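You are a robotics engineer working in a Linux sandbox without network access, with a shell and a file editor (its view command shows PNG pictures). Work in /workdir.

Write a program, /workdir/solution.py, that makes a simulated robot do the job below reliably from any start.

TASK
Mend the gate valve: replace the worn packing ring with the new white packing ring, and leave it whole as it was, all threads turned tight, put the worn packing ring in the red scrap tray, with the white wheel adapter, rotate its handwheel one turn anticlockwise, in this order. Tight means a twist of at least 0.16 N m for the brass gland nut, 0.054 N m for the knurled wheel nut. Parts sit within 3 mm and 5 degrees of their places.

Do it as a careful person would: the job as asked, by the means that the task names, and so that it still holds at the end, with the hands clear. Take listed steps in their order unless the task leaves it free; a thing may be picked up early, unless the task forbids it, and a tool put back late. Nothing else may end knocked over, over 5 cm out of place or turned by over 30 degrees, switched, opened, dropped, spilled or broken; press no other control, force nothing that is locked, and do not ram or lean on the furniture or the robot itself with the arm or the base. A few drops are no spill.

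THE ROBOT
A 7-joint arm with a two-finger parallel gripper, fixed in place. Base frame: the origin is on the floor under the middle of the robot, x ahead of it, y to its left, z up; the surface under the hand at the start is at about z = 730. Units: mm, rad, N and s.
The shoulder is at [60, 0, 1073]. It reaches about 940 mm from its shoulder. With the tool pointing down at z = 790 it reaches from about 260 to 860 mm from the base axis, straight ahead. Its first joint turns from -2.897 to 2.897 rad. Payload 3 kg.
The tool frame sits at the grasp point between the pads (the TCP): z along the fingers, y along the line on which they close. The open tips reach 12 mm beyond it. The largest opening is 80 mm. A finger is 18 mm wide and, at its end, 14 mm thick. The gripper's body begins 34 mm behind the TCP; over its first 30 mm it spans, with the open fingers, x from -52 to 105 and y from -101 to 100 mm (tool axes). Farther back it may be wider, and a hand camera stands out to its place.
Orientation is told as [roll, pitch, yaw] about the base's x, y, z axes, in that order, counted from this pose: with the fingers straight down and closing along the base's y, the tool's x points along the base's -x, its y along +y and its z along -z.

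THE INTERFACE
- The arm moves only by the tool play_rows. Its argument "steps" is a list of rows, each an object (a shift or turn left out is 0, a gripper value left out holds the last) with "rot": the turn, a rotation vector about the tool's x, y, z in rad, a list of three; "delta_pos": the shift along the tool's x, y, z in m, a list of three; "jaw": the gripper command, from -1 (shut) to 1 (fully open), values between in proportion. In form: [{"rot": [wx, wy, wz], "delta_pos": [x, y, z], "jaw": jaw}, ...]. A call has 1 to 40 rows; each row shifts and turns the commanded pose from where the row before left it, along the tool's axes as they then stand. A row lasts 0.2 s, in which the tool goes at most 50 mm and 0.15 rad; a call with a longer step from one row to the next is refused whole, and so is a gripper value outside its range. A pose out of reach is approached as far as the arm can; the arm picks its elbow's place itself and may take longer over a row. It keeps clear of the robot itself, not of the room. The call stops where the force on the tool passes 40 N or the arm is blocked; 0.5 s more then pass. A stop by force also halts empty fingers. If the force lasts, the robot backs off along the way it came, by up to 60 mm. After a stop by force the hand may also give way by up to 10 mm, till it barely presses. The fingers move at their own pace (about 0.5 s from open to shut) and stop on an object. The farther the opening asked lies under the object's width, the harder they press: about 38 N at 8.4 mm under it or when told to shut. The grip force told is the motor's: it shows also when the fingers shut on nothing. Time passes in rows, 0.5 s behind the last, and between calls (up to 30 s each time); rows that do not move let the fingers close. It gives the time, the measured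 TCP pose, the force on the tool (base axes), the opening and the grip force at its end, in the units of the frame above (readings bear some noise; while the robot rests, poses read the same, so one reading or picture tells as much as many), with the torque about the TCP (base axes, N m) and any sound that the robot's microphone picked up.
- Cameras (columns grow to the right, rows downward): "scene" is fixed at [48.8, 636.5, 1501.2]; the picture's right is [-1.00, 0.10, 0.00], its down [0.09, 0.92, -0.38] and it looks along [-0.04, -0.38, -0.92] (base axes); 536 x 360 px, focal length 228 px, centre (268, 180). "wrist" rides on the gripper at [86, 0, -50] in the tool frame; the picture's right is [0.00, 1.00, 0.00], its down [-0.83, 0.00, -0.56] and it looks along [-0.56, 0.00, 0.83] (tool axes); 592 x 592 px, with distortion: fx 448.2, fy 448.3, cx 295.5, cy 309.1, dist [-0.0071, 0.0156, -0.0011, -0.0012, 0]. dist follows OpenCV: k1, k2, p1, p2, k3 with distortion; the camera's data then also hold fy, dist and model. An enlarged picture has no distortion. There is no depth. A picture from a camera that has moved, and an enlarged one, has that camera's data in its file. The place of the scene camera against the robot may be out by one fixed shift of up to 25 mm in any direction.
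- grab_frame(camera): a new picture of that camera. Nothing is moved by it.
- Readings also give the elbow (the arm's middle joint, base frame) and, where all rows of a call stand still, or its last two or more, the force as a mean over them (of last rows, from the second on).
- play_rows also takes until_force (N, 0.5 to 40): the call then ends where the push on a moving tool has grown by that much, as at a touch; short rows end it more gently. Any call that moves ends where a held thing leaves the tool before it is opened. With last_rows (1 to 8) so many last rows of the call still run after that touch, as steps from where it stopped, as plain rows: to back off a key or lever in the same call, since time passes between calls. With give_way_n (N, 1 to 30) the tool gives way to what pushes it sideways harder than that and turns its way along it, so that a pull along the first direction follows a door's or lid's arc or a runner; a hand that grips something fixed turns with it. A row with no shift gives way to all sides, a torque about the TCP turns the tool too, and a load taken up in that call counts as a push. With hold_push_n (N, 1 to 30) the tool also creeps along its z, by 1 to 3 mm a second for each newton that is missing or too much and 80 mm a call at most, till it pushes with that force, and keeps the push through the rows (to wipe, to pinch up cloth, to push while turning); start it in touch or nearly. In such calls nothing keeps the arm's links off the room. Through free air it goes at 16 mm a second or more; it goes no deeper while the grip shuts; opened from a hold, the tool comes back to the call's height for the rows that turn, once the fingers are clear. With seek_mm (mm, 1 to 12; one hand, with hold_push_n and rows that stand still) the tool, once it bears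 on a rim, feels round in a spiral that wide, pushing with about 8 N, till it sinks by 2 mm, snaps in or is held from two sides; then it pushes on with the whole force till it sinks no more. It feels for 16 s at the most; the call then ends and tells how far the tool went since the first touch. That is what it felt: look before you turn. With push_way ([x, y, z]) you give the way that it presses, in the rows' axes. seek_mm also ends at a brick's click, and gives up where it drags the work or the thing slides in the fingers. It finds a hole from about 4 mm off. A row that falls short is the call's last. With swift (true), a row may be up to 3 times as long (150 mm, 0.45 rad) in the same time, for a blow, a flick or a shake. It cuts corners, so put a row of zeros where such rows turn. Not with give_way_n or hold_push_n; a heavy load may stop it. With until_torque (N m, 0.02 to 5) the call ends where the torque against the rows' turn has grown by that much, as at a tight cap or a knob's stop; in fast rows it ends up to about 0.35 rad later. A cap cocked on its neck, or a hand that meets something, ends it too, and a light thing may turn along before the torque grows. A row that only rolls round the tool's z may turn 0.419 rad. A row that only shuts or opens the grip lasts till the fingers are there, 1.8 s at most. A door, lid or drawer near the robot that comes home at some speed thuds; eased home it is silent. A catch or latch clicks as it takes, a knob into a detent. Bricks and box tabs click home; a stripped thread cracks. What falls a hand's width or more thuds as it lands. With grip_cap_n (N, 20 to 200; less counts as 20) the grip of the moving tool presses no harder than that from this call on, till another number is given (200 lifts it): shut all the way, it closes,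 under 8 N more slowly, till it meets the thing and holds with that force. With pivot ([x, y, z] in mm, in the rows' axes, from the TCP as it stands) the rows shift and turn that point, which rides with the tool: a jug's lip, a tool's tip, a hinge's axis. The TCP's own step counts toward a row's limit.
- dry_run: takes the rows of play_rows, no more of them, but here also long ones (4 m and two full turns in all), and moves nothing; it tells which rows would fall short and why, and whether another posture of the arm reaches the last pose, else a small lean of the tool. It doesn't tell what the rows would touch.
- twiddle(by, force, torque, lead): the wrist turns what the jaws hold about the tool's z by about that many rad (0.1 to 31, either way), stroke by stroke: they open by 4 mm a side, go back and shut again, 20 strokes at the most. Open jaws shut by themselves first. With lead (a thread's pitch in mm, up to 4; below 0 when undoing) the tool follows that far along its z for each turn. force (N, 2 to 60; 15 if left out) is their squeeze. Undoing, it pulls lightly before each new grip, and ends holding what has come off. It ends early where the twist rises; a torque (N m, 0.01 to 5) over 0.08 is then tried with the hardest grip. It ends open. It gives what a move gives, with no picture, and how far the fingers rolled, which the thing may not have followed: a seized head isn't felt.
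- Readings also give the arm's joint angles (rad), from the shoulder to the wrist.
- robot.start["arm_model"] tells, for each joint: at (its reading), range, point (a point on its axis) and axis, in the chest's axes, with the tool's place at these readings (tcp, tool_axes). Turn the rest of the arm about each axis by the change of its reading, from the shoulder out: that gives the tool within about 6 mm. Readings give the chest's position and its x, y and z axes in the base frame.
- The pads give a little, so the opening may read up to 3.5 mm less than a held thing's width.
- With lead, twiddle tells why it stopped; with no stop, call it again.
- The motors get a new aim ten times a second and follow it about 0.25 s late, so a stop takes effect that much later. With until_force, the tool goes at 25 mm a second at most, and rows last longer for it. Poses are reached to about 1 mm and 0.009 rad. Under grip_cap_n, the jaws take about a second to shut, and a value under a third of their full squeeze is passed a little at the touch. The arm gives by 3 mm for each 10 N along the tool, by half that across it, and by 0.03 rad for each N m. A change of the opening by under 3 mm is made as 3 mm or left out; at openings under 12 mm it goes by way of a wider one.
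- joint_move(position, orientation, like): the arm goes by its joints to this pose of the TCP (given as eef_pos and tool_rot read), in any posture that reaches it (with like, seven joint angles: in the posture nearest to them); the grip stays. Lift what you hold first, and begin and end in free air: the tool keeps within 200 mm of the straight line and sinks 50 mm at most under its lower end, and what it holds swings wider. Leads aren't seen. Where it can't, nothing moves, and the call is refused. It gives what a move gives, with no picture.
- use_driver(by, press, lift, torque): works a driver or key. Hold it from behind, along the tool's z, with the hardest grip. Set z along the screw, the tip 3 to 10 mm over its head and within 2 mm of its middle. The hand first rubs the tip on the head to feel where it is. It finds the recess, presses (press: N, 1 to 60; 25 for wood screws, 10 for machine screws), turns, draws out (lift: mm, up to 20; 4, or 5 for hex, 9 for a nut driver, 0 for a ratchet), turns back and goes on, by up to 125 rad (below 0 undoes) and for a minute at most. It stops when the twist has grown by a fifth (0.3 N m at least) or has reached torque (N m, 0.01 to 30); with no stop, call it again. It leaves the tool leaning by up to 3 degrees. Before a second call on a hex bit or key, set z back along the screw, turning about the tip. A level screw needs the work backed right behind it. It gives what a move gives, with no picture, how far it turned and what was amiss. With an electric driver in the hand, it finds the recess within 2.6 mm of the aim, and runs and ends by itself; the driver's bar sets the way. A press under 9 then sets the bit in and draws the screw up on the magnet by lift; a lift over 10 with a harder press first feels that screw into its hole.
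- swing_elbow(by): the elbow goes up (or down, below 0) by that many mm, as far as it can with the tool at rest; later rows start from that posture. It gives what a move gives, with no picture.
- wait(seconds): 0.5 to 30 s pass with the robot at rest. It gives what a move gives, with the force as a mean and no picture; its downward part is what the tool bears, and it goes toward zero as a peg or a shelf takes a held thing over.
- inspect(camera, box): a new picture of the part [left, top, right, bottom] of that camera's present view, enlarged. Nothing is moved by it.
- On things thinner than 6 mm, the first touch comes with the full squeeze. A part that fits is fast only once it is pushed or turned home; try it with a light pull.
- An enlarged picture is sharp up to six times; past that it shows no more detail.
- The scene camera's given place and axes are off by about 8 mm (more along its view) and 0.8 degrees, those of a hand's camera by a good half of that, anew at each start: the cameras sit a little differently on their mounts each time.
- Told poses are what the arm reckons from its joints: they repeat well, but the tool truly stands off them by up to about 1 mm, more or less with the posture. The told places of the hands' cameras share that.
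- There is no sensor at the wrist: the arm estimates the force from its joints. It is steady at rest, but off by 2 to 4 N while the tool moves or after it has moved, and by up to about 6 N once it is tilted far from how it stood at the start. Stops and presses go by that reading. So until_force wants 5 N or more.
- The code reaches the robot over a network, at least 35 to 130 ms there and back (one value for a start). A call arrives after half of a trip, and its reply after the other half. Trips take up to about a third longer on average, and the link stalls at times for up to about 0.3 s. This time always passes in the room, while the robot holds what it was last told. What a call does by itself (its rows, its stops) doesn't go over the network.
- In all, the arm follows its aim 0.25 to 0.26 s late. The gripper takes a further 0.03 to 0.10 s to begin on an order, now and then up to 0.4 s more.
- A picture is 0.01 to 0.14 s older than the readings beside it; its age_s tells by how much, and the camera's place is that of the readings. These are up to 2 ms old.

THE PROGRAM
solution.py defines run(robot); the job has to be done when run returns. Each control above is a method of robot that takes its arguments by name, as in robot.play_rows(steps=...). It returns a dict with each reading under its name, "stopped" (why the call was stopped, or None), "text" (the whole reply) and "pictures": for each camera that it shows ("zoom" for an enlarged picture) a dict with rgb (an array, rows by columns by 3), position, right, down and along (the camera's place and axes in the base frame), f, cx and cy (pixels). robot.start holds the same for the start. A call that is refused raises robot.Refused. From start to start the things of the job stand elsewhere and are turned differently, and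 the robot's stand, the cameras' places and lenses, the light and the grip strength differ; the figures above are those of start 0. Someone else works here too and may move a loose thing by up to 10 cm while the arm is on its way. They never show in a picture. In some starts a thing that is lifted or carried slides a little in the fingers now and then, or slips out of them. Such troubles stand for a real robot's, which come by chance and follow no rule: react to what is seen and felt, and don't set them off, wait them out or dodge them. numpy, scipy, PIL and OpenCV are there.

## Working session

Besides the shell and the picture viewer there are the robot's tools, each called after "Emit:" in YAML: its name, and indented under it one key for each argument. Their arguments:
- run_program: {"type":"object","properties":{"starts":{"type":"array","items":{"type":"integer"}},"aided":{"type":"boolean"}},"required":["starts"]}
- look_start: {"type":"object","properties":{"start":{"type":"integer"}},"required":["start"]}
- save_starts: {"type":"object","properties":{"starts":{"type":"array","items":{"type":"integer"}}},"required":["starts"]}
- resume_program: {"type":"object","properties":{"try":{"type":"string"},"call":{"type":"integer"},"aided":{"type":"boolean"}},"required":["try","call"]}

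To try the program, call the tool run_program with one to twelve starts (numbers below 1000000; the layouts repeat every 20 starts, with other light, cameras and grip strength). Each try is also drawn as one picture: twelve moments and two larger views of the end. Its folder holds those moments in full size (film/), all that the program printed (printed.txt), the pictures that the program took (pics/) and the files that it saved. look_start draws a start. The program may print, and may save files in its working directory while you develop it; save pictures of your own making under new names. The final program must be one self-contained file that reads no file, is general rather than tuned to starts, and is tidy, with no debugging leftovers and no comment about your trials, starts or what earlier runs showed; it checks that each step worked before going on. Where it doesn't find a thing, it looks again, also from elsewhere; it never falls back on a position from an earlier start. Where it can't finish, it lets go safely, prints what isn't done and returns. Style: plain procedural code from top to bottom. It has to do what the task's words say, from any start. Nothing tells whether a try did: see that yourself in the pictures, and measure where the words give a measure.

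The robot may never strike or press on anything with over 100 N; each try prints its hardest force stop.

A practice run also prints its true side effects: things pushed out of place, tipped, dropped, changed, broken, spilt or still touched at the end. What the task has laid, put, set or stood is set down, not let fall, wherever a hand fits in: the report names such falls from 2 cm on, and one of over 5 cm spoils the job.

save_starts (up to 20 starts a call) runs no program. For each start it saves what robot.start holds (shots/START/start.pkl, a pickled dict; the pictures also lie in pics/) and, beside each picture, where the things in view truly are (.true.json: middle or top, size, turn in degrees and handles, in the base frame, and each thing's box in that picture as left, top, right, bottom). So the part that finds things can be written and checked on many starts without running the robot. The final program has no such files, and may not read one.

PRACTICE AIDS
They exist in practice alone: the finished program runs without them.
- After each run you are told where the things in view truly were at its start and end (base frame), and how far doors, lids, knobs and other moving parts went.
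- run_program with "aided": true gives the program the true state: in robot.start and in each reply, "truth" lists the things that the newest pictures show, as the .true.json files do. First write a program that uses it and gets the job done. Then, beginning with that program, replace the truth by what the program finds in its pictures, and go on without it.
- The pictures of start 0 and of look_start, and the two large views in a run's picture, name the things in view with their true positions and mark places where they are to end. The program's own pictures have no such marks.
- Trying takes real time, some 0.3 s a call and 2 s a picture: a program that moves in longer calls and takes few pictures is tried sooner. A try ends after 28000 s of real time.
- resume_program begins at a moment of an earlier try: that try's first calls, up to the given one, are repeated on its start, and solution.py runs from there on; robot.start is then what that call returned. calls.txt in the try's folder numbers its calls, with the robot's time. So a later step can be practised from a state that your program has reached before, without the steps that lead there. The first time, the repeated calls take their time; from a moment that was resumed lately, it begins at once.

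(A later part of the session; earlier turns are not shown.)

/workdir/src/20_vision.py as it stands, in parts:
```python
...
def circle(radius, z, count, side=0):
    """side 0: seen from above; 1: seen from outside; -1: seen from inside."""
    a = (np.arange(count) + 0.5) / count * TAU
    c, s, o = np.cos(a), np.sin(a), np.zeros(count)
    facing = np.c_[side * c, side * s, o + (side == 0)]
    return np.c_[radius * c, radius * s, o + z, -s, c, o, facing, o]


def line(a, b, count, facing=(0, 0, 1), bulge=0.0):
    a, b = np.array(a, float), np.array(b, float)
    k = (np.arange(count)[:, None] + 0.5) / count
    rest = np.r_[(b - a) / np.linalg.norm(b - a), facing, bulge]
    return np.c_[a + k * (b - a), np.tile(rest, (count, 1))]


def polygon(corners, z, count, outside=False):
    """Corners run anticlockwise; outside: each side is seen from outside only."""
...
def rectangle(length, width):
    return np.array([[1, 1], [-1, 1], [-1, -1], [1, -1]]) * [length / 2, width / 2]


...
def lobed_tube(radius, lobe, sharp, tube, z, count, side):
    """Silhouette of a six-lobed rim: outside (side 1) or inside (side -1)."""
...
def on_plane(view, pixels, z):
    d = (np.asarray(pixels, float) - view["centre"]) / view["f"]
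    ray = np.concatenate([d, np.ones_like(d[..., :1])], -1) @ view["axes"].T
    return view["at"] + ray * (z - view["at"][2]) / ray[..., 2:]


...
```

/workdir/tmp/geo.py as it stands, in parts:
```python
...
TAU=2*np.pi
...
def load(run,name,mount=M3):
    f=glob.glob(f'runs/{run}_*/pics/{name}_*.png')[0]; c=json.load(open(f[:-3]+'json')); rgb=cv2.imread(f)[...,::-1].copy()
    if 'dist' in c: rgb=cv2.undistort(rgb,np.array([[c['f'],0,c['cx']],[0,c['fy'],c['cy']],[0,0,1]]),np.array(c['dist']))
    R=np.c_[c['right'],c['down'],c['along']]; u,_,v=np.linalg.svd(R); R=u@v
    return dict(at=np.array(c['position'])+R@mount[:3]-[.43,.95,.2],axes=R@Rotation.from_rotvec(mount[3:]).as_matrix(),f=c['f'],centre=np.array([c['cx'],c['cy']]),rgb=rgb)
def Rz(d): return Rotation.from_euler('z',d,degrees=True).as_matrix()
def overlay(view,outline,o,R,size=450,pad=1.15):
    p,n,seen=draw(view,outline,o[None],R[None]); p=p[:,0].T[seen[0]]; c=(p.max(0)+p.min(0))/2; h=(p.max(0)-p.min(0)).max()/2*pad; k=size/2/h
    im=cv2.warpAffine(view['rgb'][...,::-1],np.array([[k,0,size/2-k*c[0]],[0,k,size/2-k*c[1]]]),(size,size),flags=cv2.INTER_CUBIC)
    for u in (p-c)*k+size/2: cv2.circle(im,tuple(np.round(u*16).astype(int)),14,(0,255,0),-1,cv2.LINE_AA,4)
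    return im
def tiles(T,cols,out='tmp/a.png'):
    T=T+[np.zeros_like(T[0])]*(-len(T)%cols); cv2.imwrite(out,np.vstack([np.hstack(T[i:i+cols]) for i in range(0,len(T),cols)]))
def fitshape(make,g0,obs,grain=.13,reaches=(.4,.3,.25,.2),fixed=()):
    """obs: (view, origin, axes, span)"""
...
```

View /workdir/tmp/a.png

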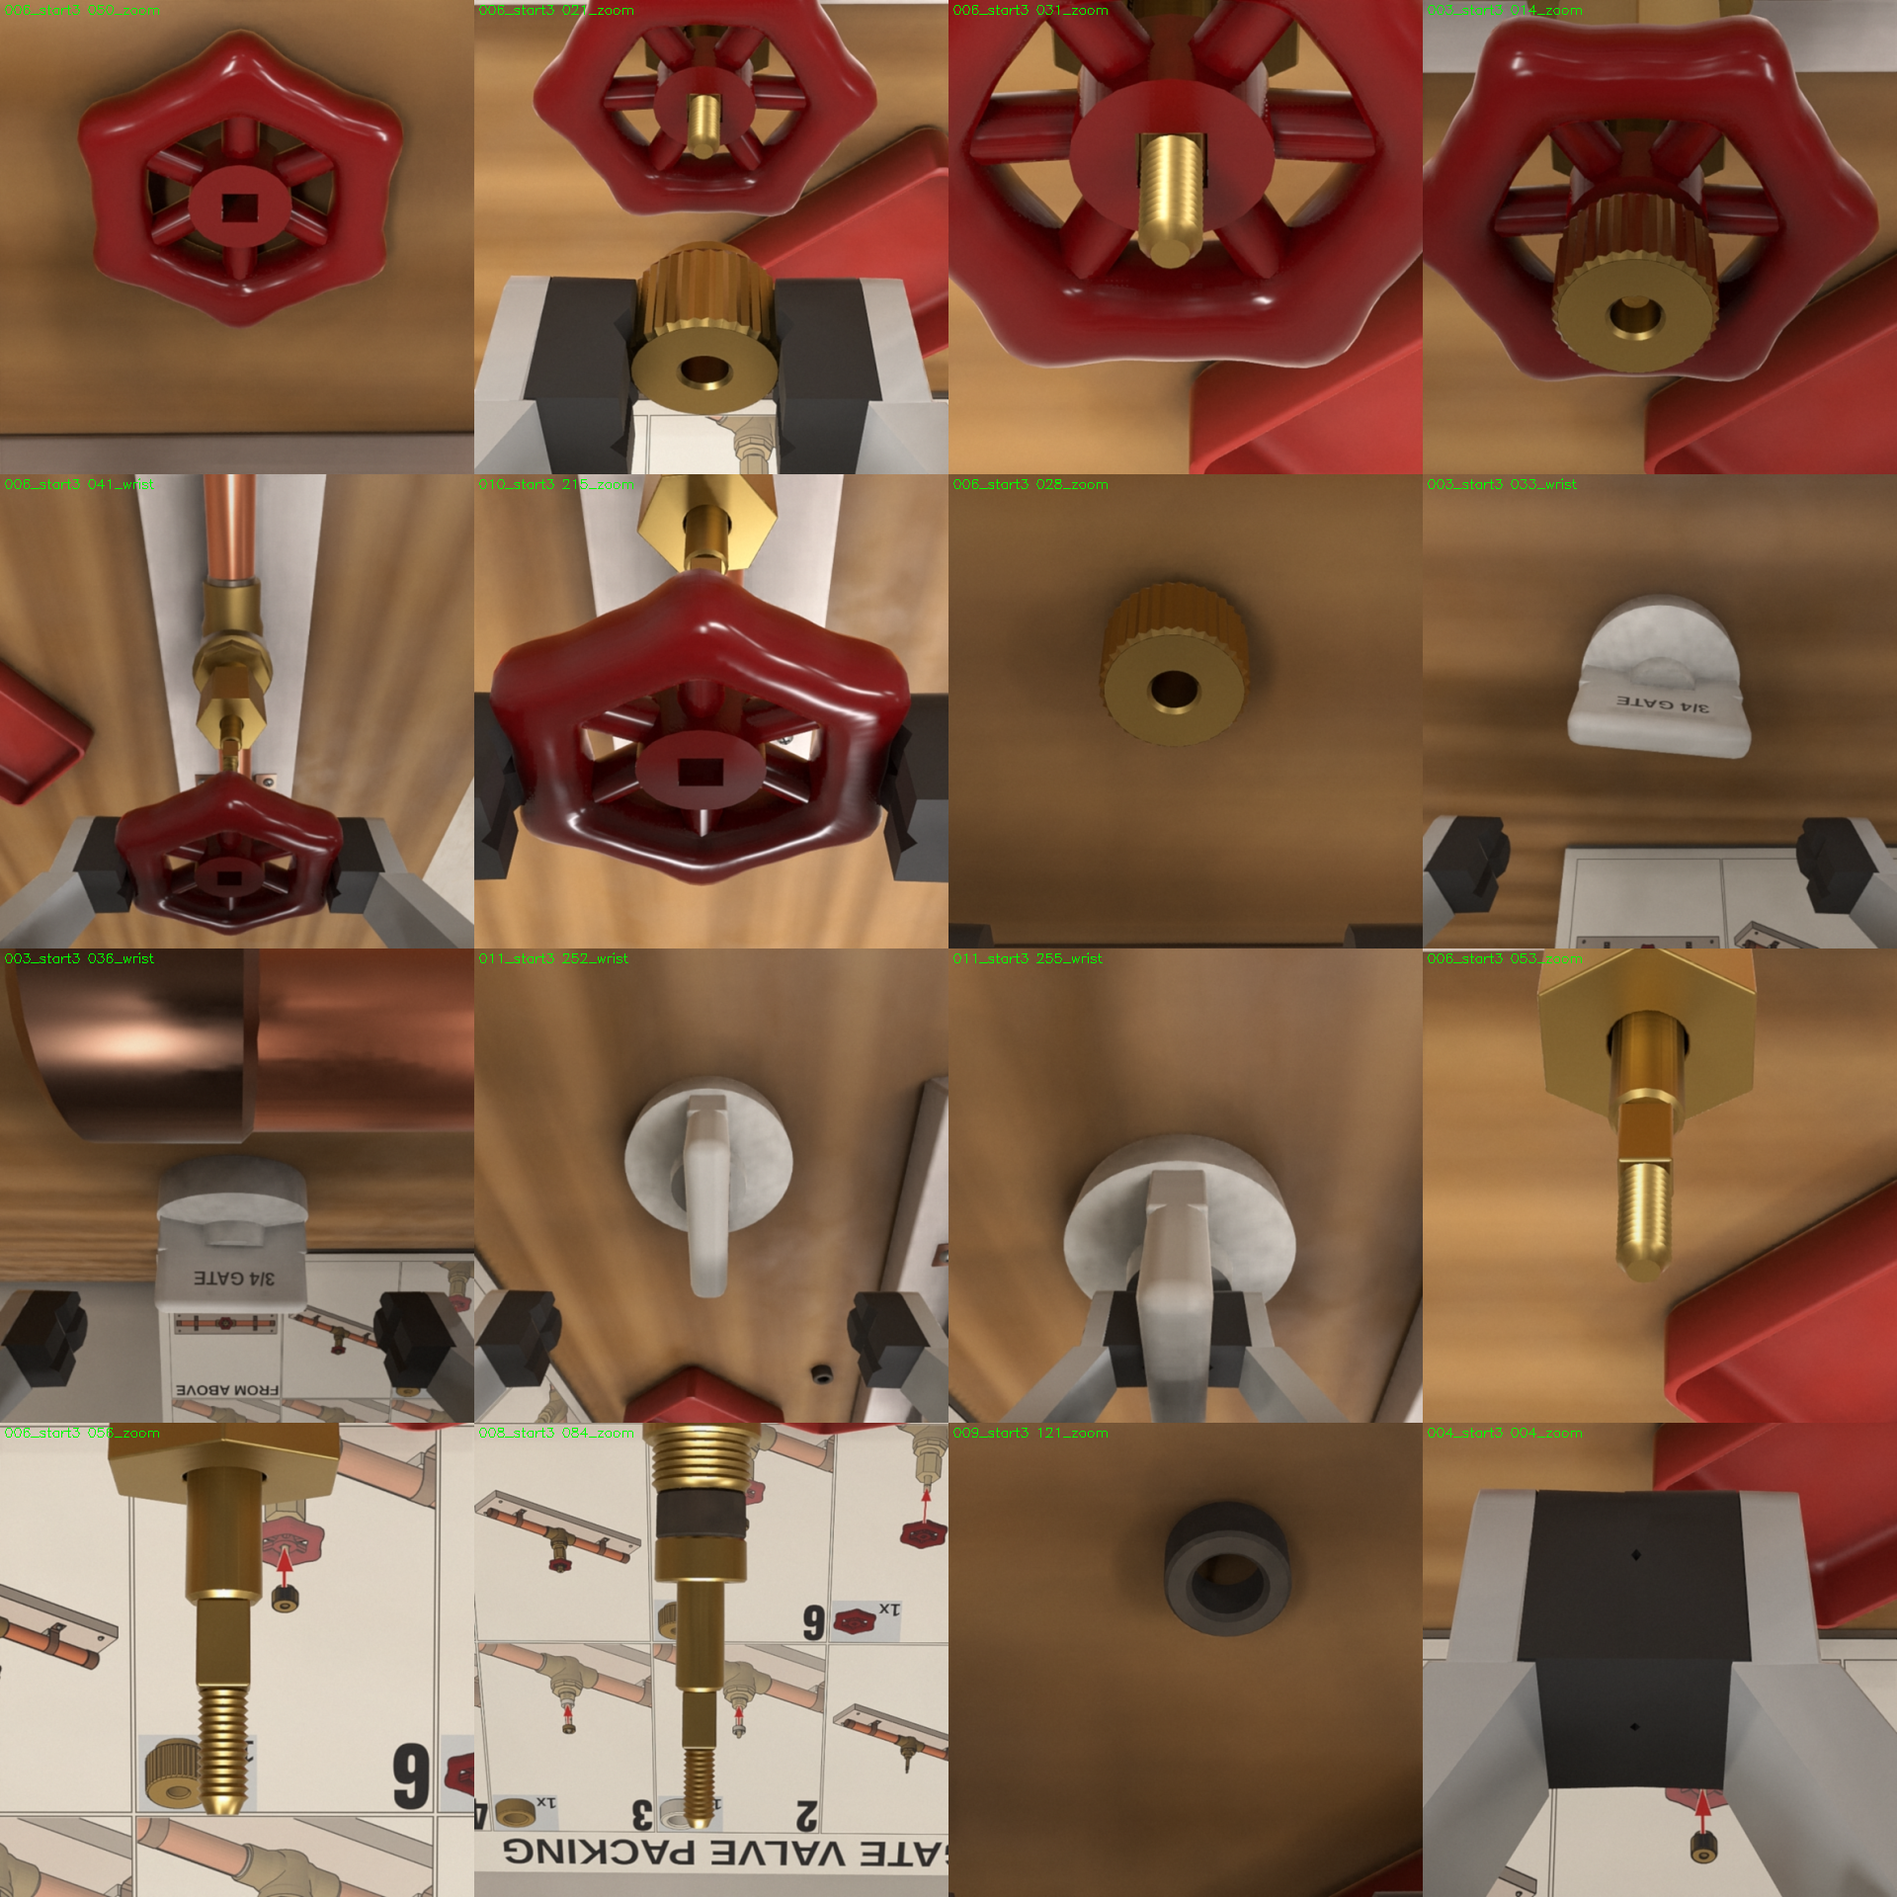

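```bash
cd /workdir; cat > tmp/lay.py <<'E'
import json,pickle,numpy as np
L={}
for s in range(20):
    T={}
    for c in('scene','wrist'):
        for t in json.load(open(f'shots/{s}/pics/000_{c}.true.json'))['things']:
            if 'centre' in t: T[t['name']]=t
    st=pickle.load(open(f'shots/{s}/start.pkl','rb')); L[s]=(T,st['eef_pos'],st['pictures']['scene']['position'])
    w=T.get('red practice handwheel'); V=np.array(w['centre'][:2]); a=np.radians(w['yaw']); u=np.array([np.cos(a),np.sin(a)]); v=np.array([-u[1],u[0]])
    rel=lambda n:(np.round([(np.array(T[n]['centre'][:2])-V)@u,(np.array(T[n]['centre'][:2])-V)@v,T[n]['yaw']-w['yaw'],np.hypot(T[n]['centre'][0]-60,T[n]['centre'][1])]).astype(int).tolist() if n in T else None)
    print(s,V,w['yaw'],'r',int(np.hypot(V[0]-60,V[1])),'az',int(np.degrees(np.arctan2(V[1],V[0]-60))),'ad',rel('white wheel adapter'),'tray',rel('red scrap tray'),'new',rel('white packing ring'),'leaf',rel('leaflet'),'eef',np.round(st['eef_pos']).astype(int).tolist(),'cam',np.round(L[s][2]).astype(int).tolist())
pickle.dump(L,open('tmp/lay.pkl','wb'))
print({n for T,_,_ in L.values() for n in T})
E
python3 tmp/lay.py
cat > tmp/g2.py <<'E'
exec(open('tmp/geo.py').read())
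I=np.eye(3); T=[]
def wheel(g):
    return np.vstack([lobed_tube(g[0],g[1],g[2],g[3],g[4],96,1),lobed_tube(g[5],g[6],g[7],g[3],g[4],48,-1),circle(g[8],0,32),polygon(rectangle(g[9],g[9]),0,6)])
t=time.time()
obs=[(load('006','050'),[330,-38,739],Rz(0),[3,3,0,0,0,.1]),(load('006','021'),[445,-20,859],Rz(90),[2,2,0,0,0,.1]),(load('006','031'),[445,-20,859],Rz(90),[2,2,0,0,0,.1]),(load('003','014'),[445,-20,859],Rz(90),[2,2,0,0,0,.1])]
for n in('006/041','010/215'):
    v=load(*n.split('/')); print(v['at'],v['axes'][:,2])
T+=fitshape(wheel,[21.5,1.8,.5,5,-3.7,21.5,1.8,.5,8.2,5.9],obs,grain=.3,reaches=(1.2,.9,.7,.5,.4))
print(time.time()-t); tiles(T,2)
E
python3 tmp/g2.py
```

```text
0 [364. 407.] -45.0 r 508 az 53 ad [130, 174, 168, 679] tray [-182, 125, 49, 678] new None leaf None eef [351, 387, 1101] cam [49, 636, 1501]
1 [445.  80.] -90.0 r 393 az 11 ad [69, 100, 198, 485] tray [-130, 131, 235, 557] new [-270, 20, 0, 535] leaf None eef [366, 147, 1101] cam [241, -476, 1359]
2 [364. 548.] -45.0 r 626 az 60 ad [187, 142, 72, 745] tray None new [-270, 20, 0, 764] leaf None eef [340, 358, 1107] cam [402, 496, 1339]
3 [445. -20.] -90.0 r 385 az -2 ad [177, 138, -7, 559] tray [-68, 172, 220, 559] new [-270, 20, 0, 476] leaf [33, 371, 0, 758] eef [446, -133, 1068] cam [243, 628, 1358]
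4 [399. 513.] -45.0 r 614 az 56 ad [134, 148, 72, 751] tray None new [-270, 20, 0, 736] leaf None eef [-11, 499, 1052] cam [388, 639, 1343]
5 [329. 442.] -45.0 r 517 az 58 ad [220, 141, -53, 651] tray [-136, 162, 145, 713] new None leaf None eef [394, 395, 1076] cam [226, 634, 1343]
6 [293. 548.] -45.0 r 595 az 66 ad [87, 144, 166, 709] tray [-52, 145, -33, 749] new None leaf None eef [136, 476, 1034] cam [386, 648, 1341]
7 [364. 477.] -45.0 r 565 az 57 ad [236, 66, 175, 629] tray None new None leaf None eef [402, 84, 1096] cam [213, -469, 1359]
8 [364. 407.] -45.0 r 508 az 53 ad [49, 192, 62, 695] tray None new [-270, 20, 0, 625] leaf None eef [472, 75, 1073] cam [238, 638, 1346]
9 [364. 336.] -45.0 r 453 az 47 ad [311, 33, 51, 564] tray [-166, 134, 48, 616] new [-270, 20, 0, 556] leaf None eef [268, 448, 1046] cam [405, -473, 1352]
10 [329. 371.] -45.0 r 458 az 54 ad [-62, 128, 145, 596] tray None new [-270, 20, 0, 583] leaf None eef [376, 307, 1054] cam [70, 640, 1347]
11 [258. 442.] -45.0 r 484 az 65 ad [295, 136, 197, 602] tray None new [-270, 20, 0, 647] leaf None eef [-131, 482, 1094] cam [386, 634, 1346]
12 [293. 548.] -45.0 r 595 az 66 ad [151, 105, 146, 662] tray None new [-270, 20, 0, 755] leaf None eef [57, 414, 1032] cam [219, 638, 1341]
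13 [435. 407.] -45.0 r 553 az 47 ad [186, 101, -97, 674] tray None new [-270, 20, 0, 643] leaf None eef [127, 481, 1086] cam [225, 633, 1343]
14 [364. 407.] -45.0 r 508 az 53 ad [282, 70, 190, 610] tray [-140, 109, -82, 648] new [-270, 20, 0, 625] leaf [-76, 344, 5, 860] eef [362, 405, 1049] cam [71, 648, 1345]
15 [329. 513.] -45.0 r 579 az 62 ad [337, 131, 205, 703] tray None new [-270, 20, 0, 724] leaf None eef [394, 273, 1097] cam [218, 632, 1343]
16 [258. 513.] -45.0 r 549 az 68 ad [-1, 102, -30, 645] tray None new None leaf None eef [122, 392, 1087] cam [378, 651, 1506]
17 [329. 371.] -45.0 r 458 az 54 ad [398, 200, -118, 730] tray [-67, 134, -102, 603] new [-270, 20, 0, 583] leaf None eef [103, 408, 1031] cam [227, 488, 1341]
18 [223. 477.] -45.0 r 504 az 71 ad [96, 136, 133, 602] tray [-69, 124, 64, 645] new None leaf [7, 337, -5, 818] eef [144, 524, 1070] cam [387, 649, 1341]
19 [364. 407.] -45.0 r 508 az 53 ad [97, 114, 180, 617] tray [-61, 144, -17, 661] new [-270, 20, 0, 625] leaf None eef [457, 275, 1042] cam [73, 648, 1348]
{'red scrap tray', 'brass valve stem', 'red practice handwheel', 'brass gland nut', 'leaflet', 'white wheel adapter', 'knurled wheel nut', 'white packing ring'}
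[442.19 -99.93 949.96] [ 0.01  0.57 -0.82]
[ 443.24 -100.04  945.55] [ 0.    0.57 -0.82]
shape [20.41  1.68  0.57  5.7  -3.49 22.15  1.89  0.69  8.49  5.37]
    [329.98 -38.61 739.  ] [0.   0.   0.24] [0.72]
    [445.   -20.13 859.  ] [ 0.  0. 90.] [0.55]
    [444.7  -20.16 859.  ] [ 0.    0.   89.35] [0.34]
    [444.93 -19.98 859.  ] [ 0.    0.   89.33] [0.51]
3.4039268493652344
```

View /workdir/tmp/a.png

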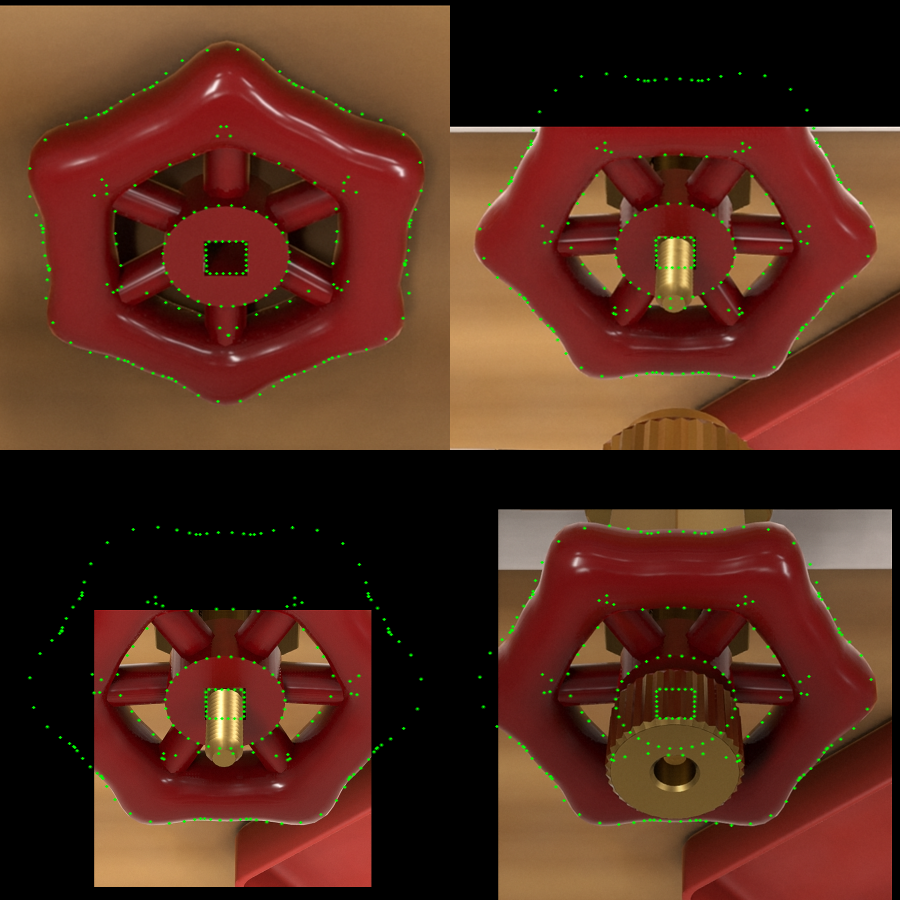

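```bash
cd /workdir; python3 - <<'E'
import pickle,numpy as np
for s in (0,1,7,16):
    st=pickle.load(open(f'shots/{s}/start.pkl','rb')); m=st['arm_model']; print(str(m)[:330], st['chest position'])
print(st.keys())
E
cat > tmp/g2.py <<'E'
exec(open('tmp/geo.py').read())
I=np.eye(3); T=[]
def lobed(h,tube,z,count):
    a = (np.arange(count) + 0.5) / count * TAU
    r = np.cos(6*np.outer(a,np.arange(len(h))))@h
    p = np.c_[r * np.cos(a), r * np.sin(a), np.full(count, z)]
    t = np.roll(p, -1, 0) - np.roll(p, 1, 0)
    t /= np.linalg.norm(t, axis=1, keepdims=True)
    return np.c_[p, t, np.tile([0, 0, 1, tube], (count, 1))]
def wheel(g):
    return np.vstack([lobed(g[:4],g[4],g[5],96),circle(g[6],0,32),polygon(rectangle(g[7],g[7]),0,6)])
t=time.time()
obs=[(load('006','050'),[330,-38,739],Rz(0),[3,3,0,0,0,.1]),(load('006','021'),[445,-20,859],Rz(90),[2,2,0,0,0,.1]),(load('003','014'),[445,-20,859],Rz(90),[2,2,0,0,0,.1]),
(load('006','041'),[445,-20,896],Rz(90),[3,3,4,.05,.05,.05]),(load('010','215'),[445,-20,891],Rz(90),[3,3,4,.05,.05,.05])]
T+=fitshape(wheel,[21.5,1.9,.5,0,4.8,-3.7,8.45,5.4],obs,grain=.3,reaches=(1.2,.9,.7,.5,.4,.4))
def nut(g): return np.vstack([circle(g[0],0,48),circle(g[1],0,32),circle(g[2],-g[3],32,-1)])
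T+=fitshape(nut,[8.3,3.27,2.67,.6],[(load('003','014'),[445,-20,873],I,[2,2,0,0,0,0]),(load('006','028'),on_plane(load('006','028'),[280,315],744),I,[4,4,0,0,0,0]),(load('006','021'),[445,-20,890],I,[3,3,8,0,.1,0])])
print(time.time()-t); tiles(T,4)
E
python3 tmp/g2.py
```

```text
{'at': [0.9259, -0.2138, 0.00035, 2.23053, 0.0007, 1.12399, 0.92572], 'range': [[-2.86234, 2.86234], [-1.72788, 1.72788], [-2.86234, 2.86234], [0.10472, 3.03687], [-2.86234, 2.86234], [-0.57596, 3.12414], [-3.64774, 2.07694]], 'point': [[60.0, 0.0, 0.0], [60.0, 0.0, 0.0], [19.7, -53.6, 308.8], [68.1, 10.8, 326.3], [297.7, 316.2, [0.1, -0.2, 1073.0]
{'at': [0.42097, -0.68626, 0.02426, 2.62672, 0.01728, 1.20201, 0.43371], 'range': [[-2.86234, 2.86234], [-1.72788, 1.72788], [-2.86234, 2.86234], [0.10472, 3.03687], [-2.86234, 2.86234], [-0.57596, 3.12414], [-3.64774, 2.07694]], 'point': [[60.0, 0.0, 0.0], [60.0, 0.0, 0.0], [-122.7, -81.8, 244.5], [-65.3, -53.9, 296.7], [286.0, [-0.1, -0.1, 1072.8]
{'at': [0.22689, -0.63687, 0.01292, 2.60717, 0.00716, 1.17129, 0.23353], 'range': [[-2.86234, 2.86234], [-1.72788, 1.72788], [-2.86234, 2.86234], [0.10472, 3.03687], [-2.86234, 2.86234], [-0.57596, 3.12414], [-3.64774, 2.07694]], 'point': [[60.0, 0.0, 0.0], [60.0, 0.0, 0.0], [-123.1, -42.3, 254.0], [-58.7, -26.3, 303.1], [316.4, [0.1, 0.0, 1072.9]
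{'at': [1.36066, -0.47578, 0.04782, 2.51031, 0.02409, 1.10846, 1.39173], 'range': [[-2.86234, 2.86234], [-1.72788, 1.72788], [-2.86234, 2.86234], [0.10472, 3.03687], [-2.86234, 2.86234], [-0.57596, 3.12414], [-3.64774, 2.07694]], 'point': [[60.0, 0.0, 0.0], [60.0, 0.0, 0.0], [29.8, -141.5, 280.9], [41.2, -69.1, 318.6], [106.8, 3 [0.0, -0.1, 1073.0]
dict_keys(['stopped', 'text', 'time', 'eef_pos', 'tool_rot', 'contact_force', 'ft_torque', 'width', 'grip_force', 'joint angles', 'elbow', 'chest position', 'chest axes', 'pictures', 'arm_model'])
shape [20.7   1.65  0.66  0.23  5.42 -3.67  8.47  5.68]
    [330.09 -38.64 739.  ] [ 0.    0.   -0.86] [0.88]
    [445.15 -20.15 859.  ] [ 0.    0.   90.16] [0.61]
    [445.11 -19.9  859.  ] [ 0.    0.   89.48] [0.59]
    [444.82 -21.06 901.26] [ 0.08 -0.01 89.18] [0.79]
    [445.1  -22.03 891.02] [-0.12  4.51 89.55] [0.74]
shape [8.27 3.24 2.75 0.54]
    [444.94 -19.99 873.  ] [0. 0. 0.] [0.76]
    [ 340.61 -130.25  744.  ] [0. 0. 0.] [0.17]
    [447.   -19.44 894.54] [ 0.  -0.7  0. ] [0.2]
5.464325904846191
```

View /workdir/tmp/a.png

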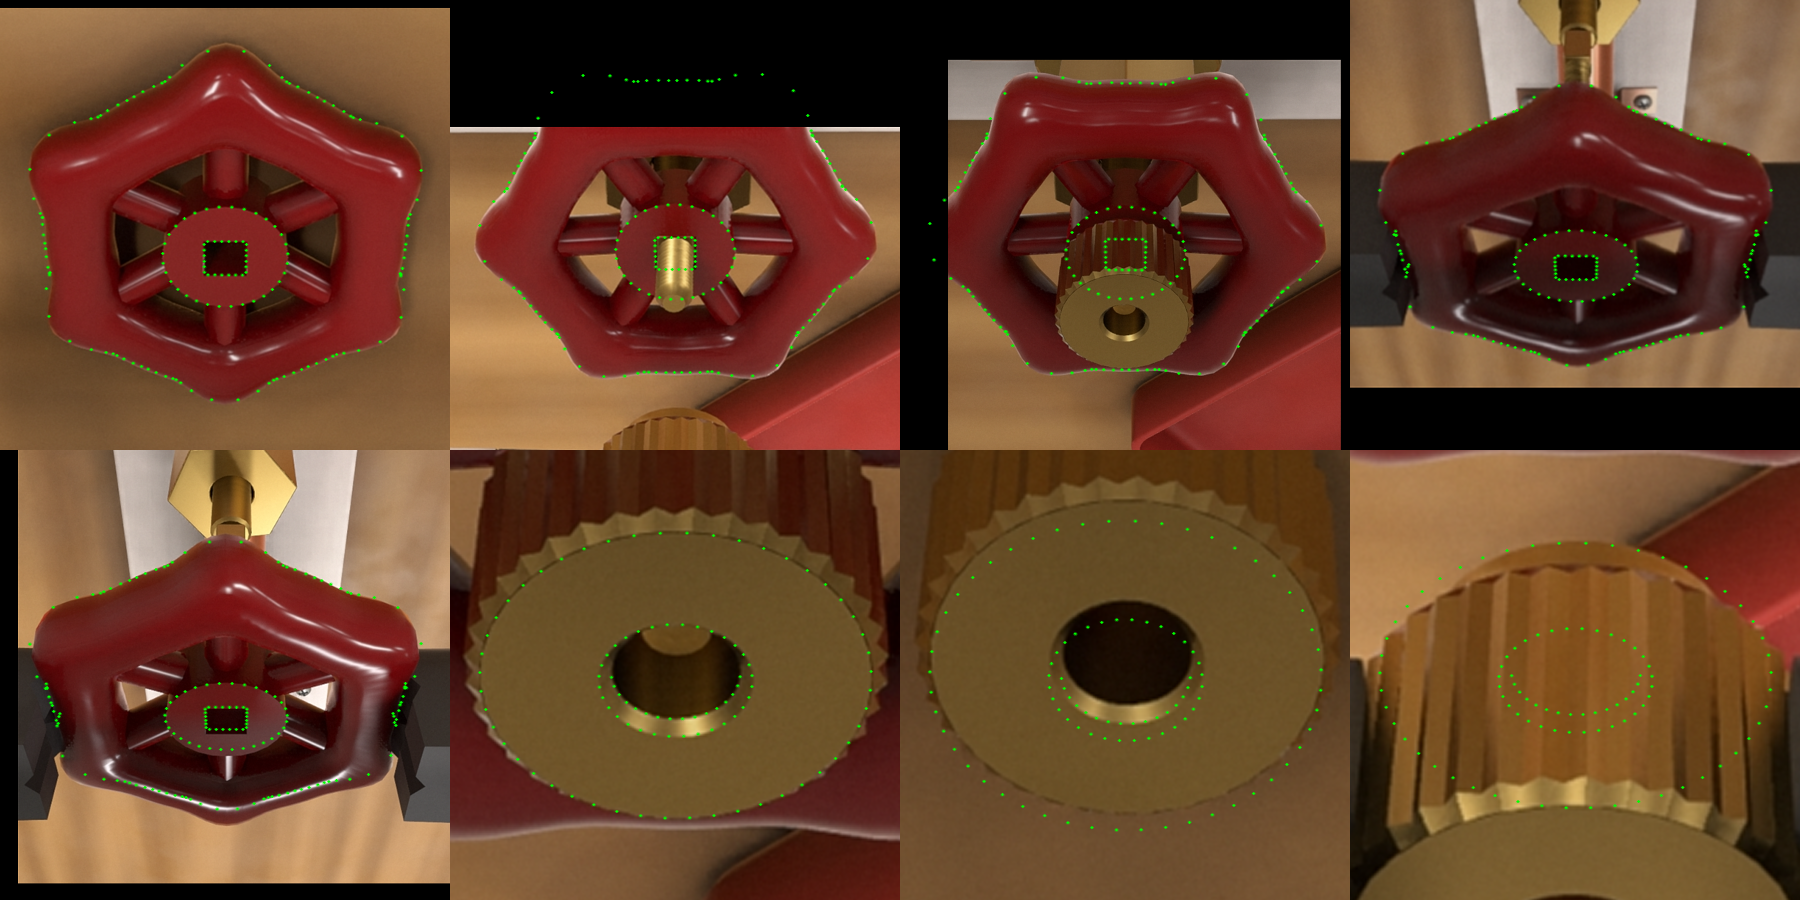

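```bash
cd /workdir; cat > tmp/g3.py <<'E'
exec(open('tmp/geo.py').read())
I=np.eye(3); T=[]
def adapter(g):
    r,zt,zb,w,rr,L,zz=g
    o=[circle(r,zt,60),circle(r,zb,60,1)]
    for s in(1,-1):
        o+=[line([-28,s*(w-rr),zz-rr],[28,s*(w-rr),zz-rr],16,bulge=-s*rr)]
        o+=[line([s*(L-rr),-3,zz-rr],[s*(L-rr),3,zz-rr],4,bulge=s*rr)]
    return np.vstack(o)
P=[583,-197,790]; sp=[3,3,0,0,0,.1]
obs=[(load('003','033'),P,Rz(-97),sp),(load('003','036'),P,Rz(-97),sp),(load('011','252'),P,Rz(-97),sp)]
for v,*_ in obs: print(v['at'],v['axes'][:,2])
T+=[overlay(o[0],adapter([36,-43,-60,7,4,36,0]),np.array(P,float),Rz(-97),600) for o in obs]
T+=[overlay(obs[0][0],np.vstack([circle(36,z,60) for z in(-60,-50,-40)]),np.array(P,float),Rz(-97),600)]
for o in obs[1:]: T+=[overlay(o[0],np.vstack([circle(36,z,60) for z in(-60,-50,-40)]),np.array(P,float),Rz(-97),600)]
tiles(T,3)
E
python3 tmp/g3.py; ls runs/011_start3/pics/ | grep png | tr '\n' ' '
```

```text
[ 502.67 -195.81  890.56] [ 0.57 -0.   -0.82]
[ 415.5  -194.42  796.97] [ 0.93  0.   -0.36]
[ 571.94 -275.49  880.77] [ 0.07  0.57 -0.82]
221_zoom.png 224_zoom.png 238_zoom.png 241_zoom.png 244_wrist.png 246_wrist.png 252_wrist.png 255_wrist.png 257_wrist.png 261_wrist.png 264_scene.png 265_zoom.png 
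```

View /workdir/tmp/a.png

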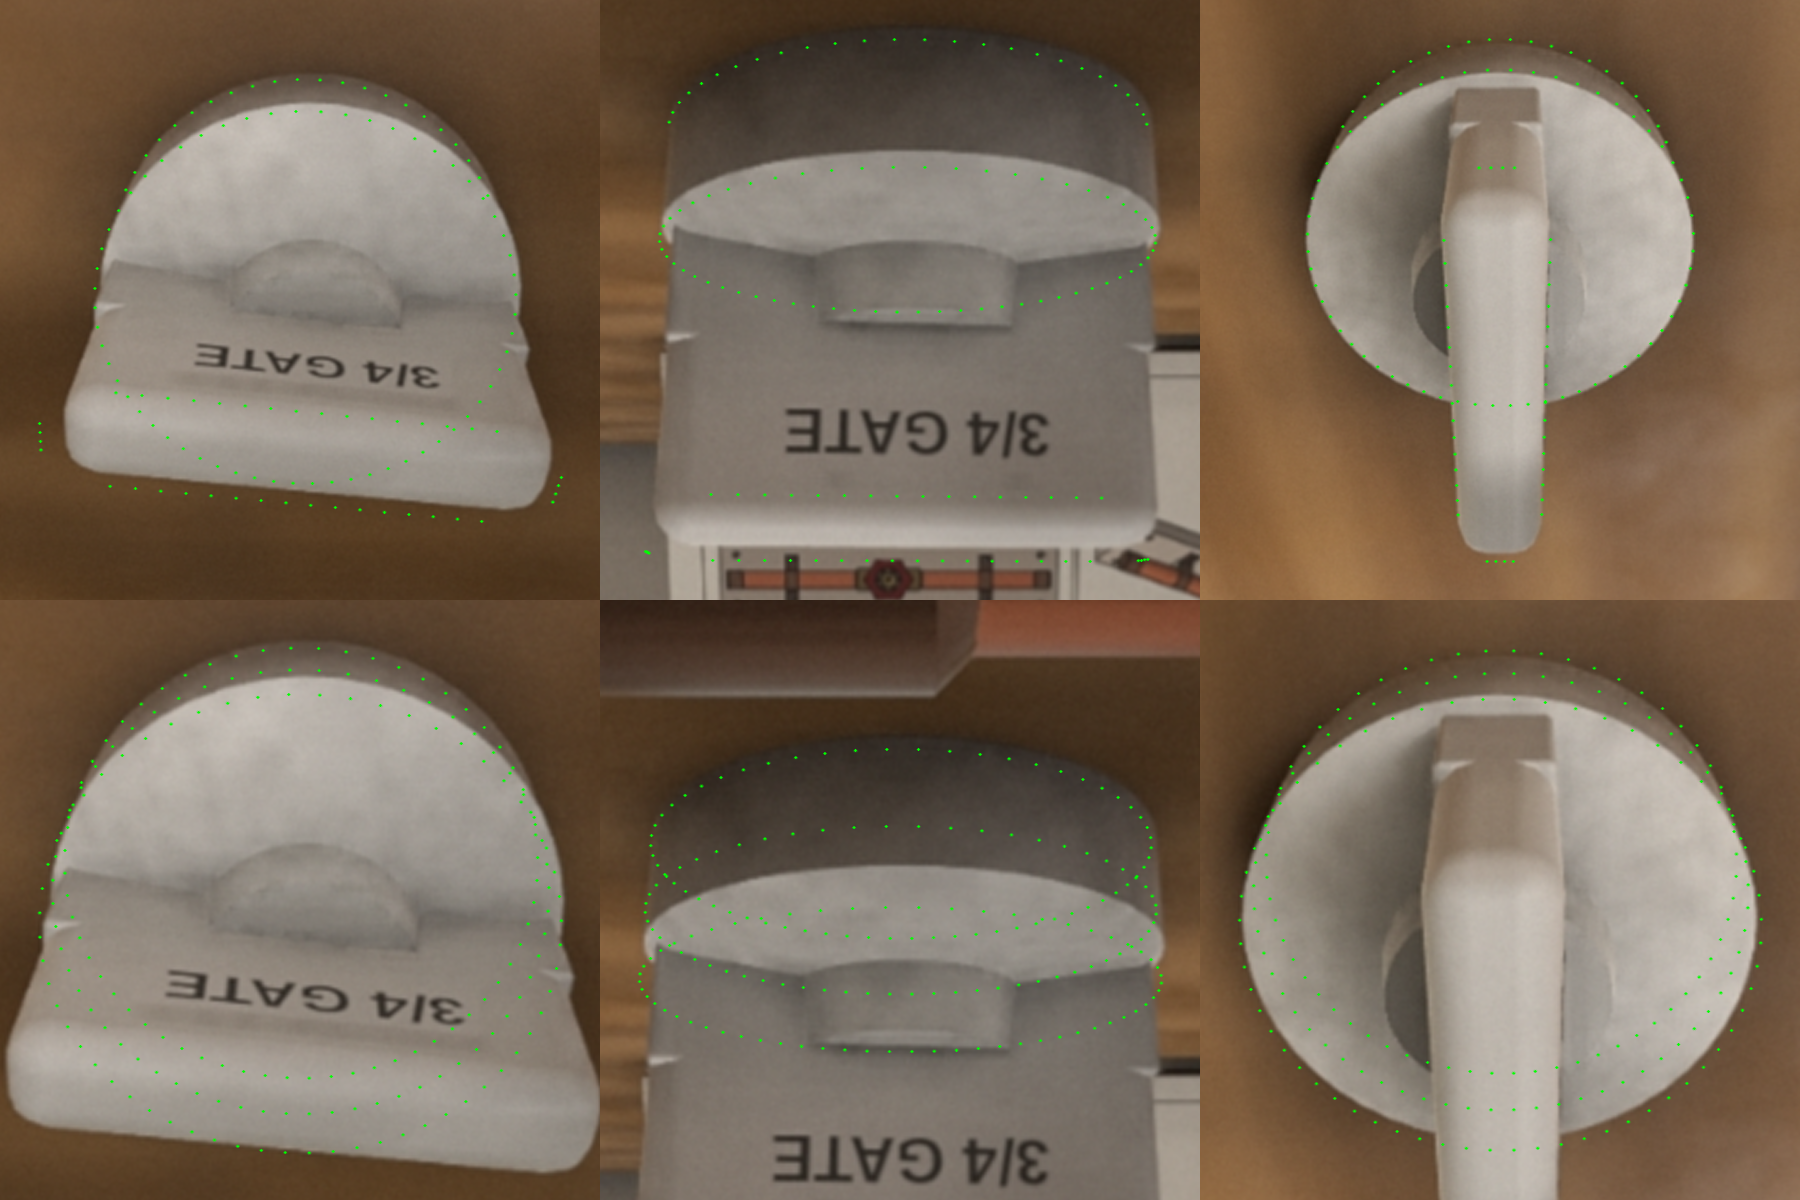

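```bash
cd /workdir; cat > tmp/g3.py <<'E'
exec(open('tmp/geo.py').read())
I=np.eye(3); T=[]
def adapter(g):
    r,zt,zb,w,rr,L,zz=g
    o=[circle(r,zt,60),circle(r,zb,40,1)]
    for s in(1,-1):
        o+=[line([-28,s*(w-rr),zz-rr],[28,s*(w-rr),zz-rr],20,(0,-s,.2),bulge=s*rr)]
        o+=[line([s*(L-rr),-3,zz-rr],[s*(L-rr),3,zz-rr],4,(-s,0,.2),bulge=-s*rr)]
    return np.vstack(o)
P=np.array([583,-197,790.]); sp=[3,3,2,0,0,.1]
obs=[(load('003','033'),P,Rz(-97),sp),(load('003','036'),P,Rz(-97),sp),(load('011','252'),P,Rz(-97),sp)]
T+=[overlay(o[0],adapter([36,-44,-60,7,4,34,0]),P,Rz(-97)) for o in obs]
T+=fitshape(adapter,[36,-44,-60,7,4,34,0],obs,grain=.4,reaches=(1.5,1.2,.9,.7),fixed=(2,))
import pickle
L=pickle.load(open('tmp/lay.pkl','rb'))
def tray(g): return np.vstack([polygon(rectangle(g[0],g[1]),0,20),polygon(rectangle(g[2],g[3]),0,20)])
def sv(s):
    c=pickle.load(open(f'shots/{s}/start.pkl','rb'))['pictures']['wrist']; R=np.c_[c['right'],c['down'],c['along']]
    return dict(at=np.array(c['position']),axes=R,f=c['f'],centre=np.array([c['cx'],c['cy']]),rgb=c['rgb'])
ob=[]
for s in(1,9,18):
    t=L[s][0]['red scrap tray']; ob.append((sv(s),np.r_[t['centre'][:2],756],Rz(t['yaw']),[15,15,0,0,0,.05]))
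T+=fitshape(tray,[110,90,104,84],ob,grain=.8,reaches=(2.5,2,1.5))
def plate(g): return np.vstack([polygon(rectangle(g[0],g[1]),0,30)])
ob=[]
for s in(1,9,18):
    t=L[s][0]['red practice handwheel']; ob.append((sv(s),np.r_[t['centre'][:2],742],Rz(t['yaw']),[15,15,0,0,0,.03]))
T+=fitshape(plate,[400,90],ob,grain=1.5,reaches=(8,5,3,2))
tiles(T,3)
E
python3 tmp/g3.py
```

```text
shape [ 35.56 -43.92 -60.    12.35   6.56  38.     3.94]
    [ 581.09 -196.03  791.9 ] [  0.     0.   -95.62] [0.52]
    [ 579.96 -196.54  789.85] [  0.   0. -99.] [0.42]
    [ 583.09 -197.53  792.65] [  0.     0.   -82.93] [0.64]
shape [107.88  85.01 104.65  84.61]
    [570.92 213.88 756.  ] [  0.     0.   144.91] [0.83]
    [338.46 548.99 756.  ] [0.   0.   3.78] [0.89]
    [264.62 614.15 756.  ] [ 0.    0.   19.47] [0.89]
shape [412.3   91.15]
    [442.29  79.61 742.  ] [  0.     0.   -90.31] [0.54]
    [369.05 333.48 742.  ] [  0.     0.   -44.55] [0.8]
    [228.32 475.87 742.  ] [  0.   0. -45.] [0.77]
```

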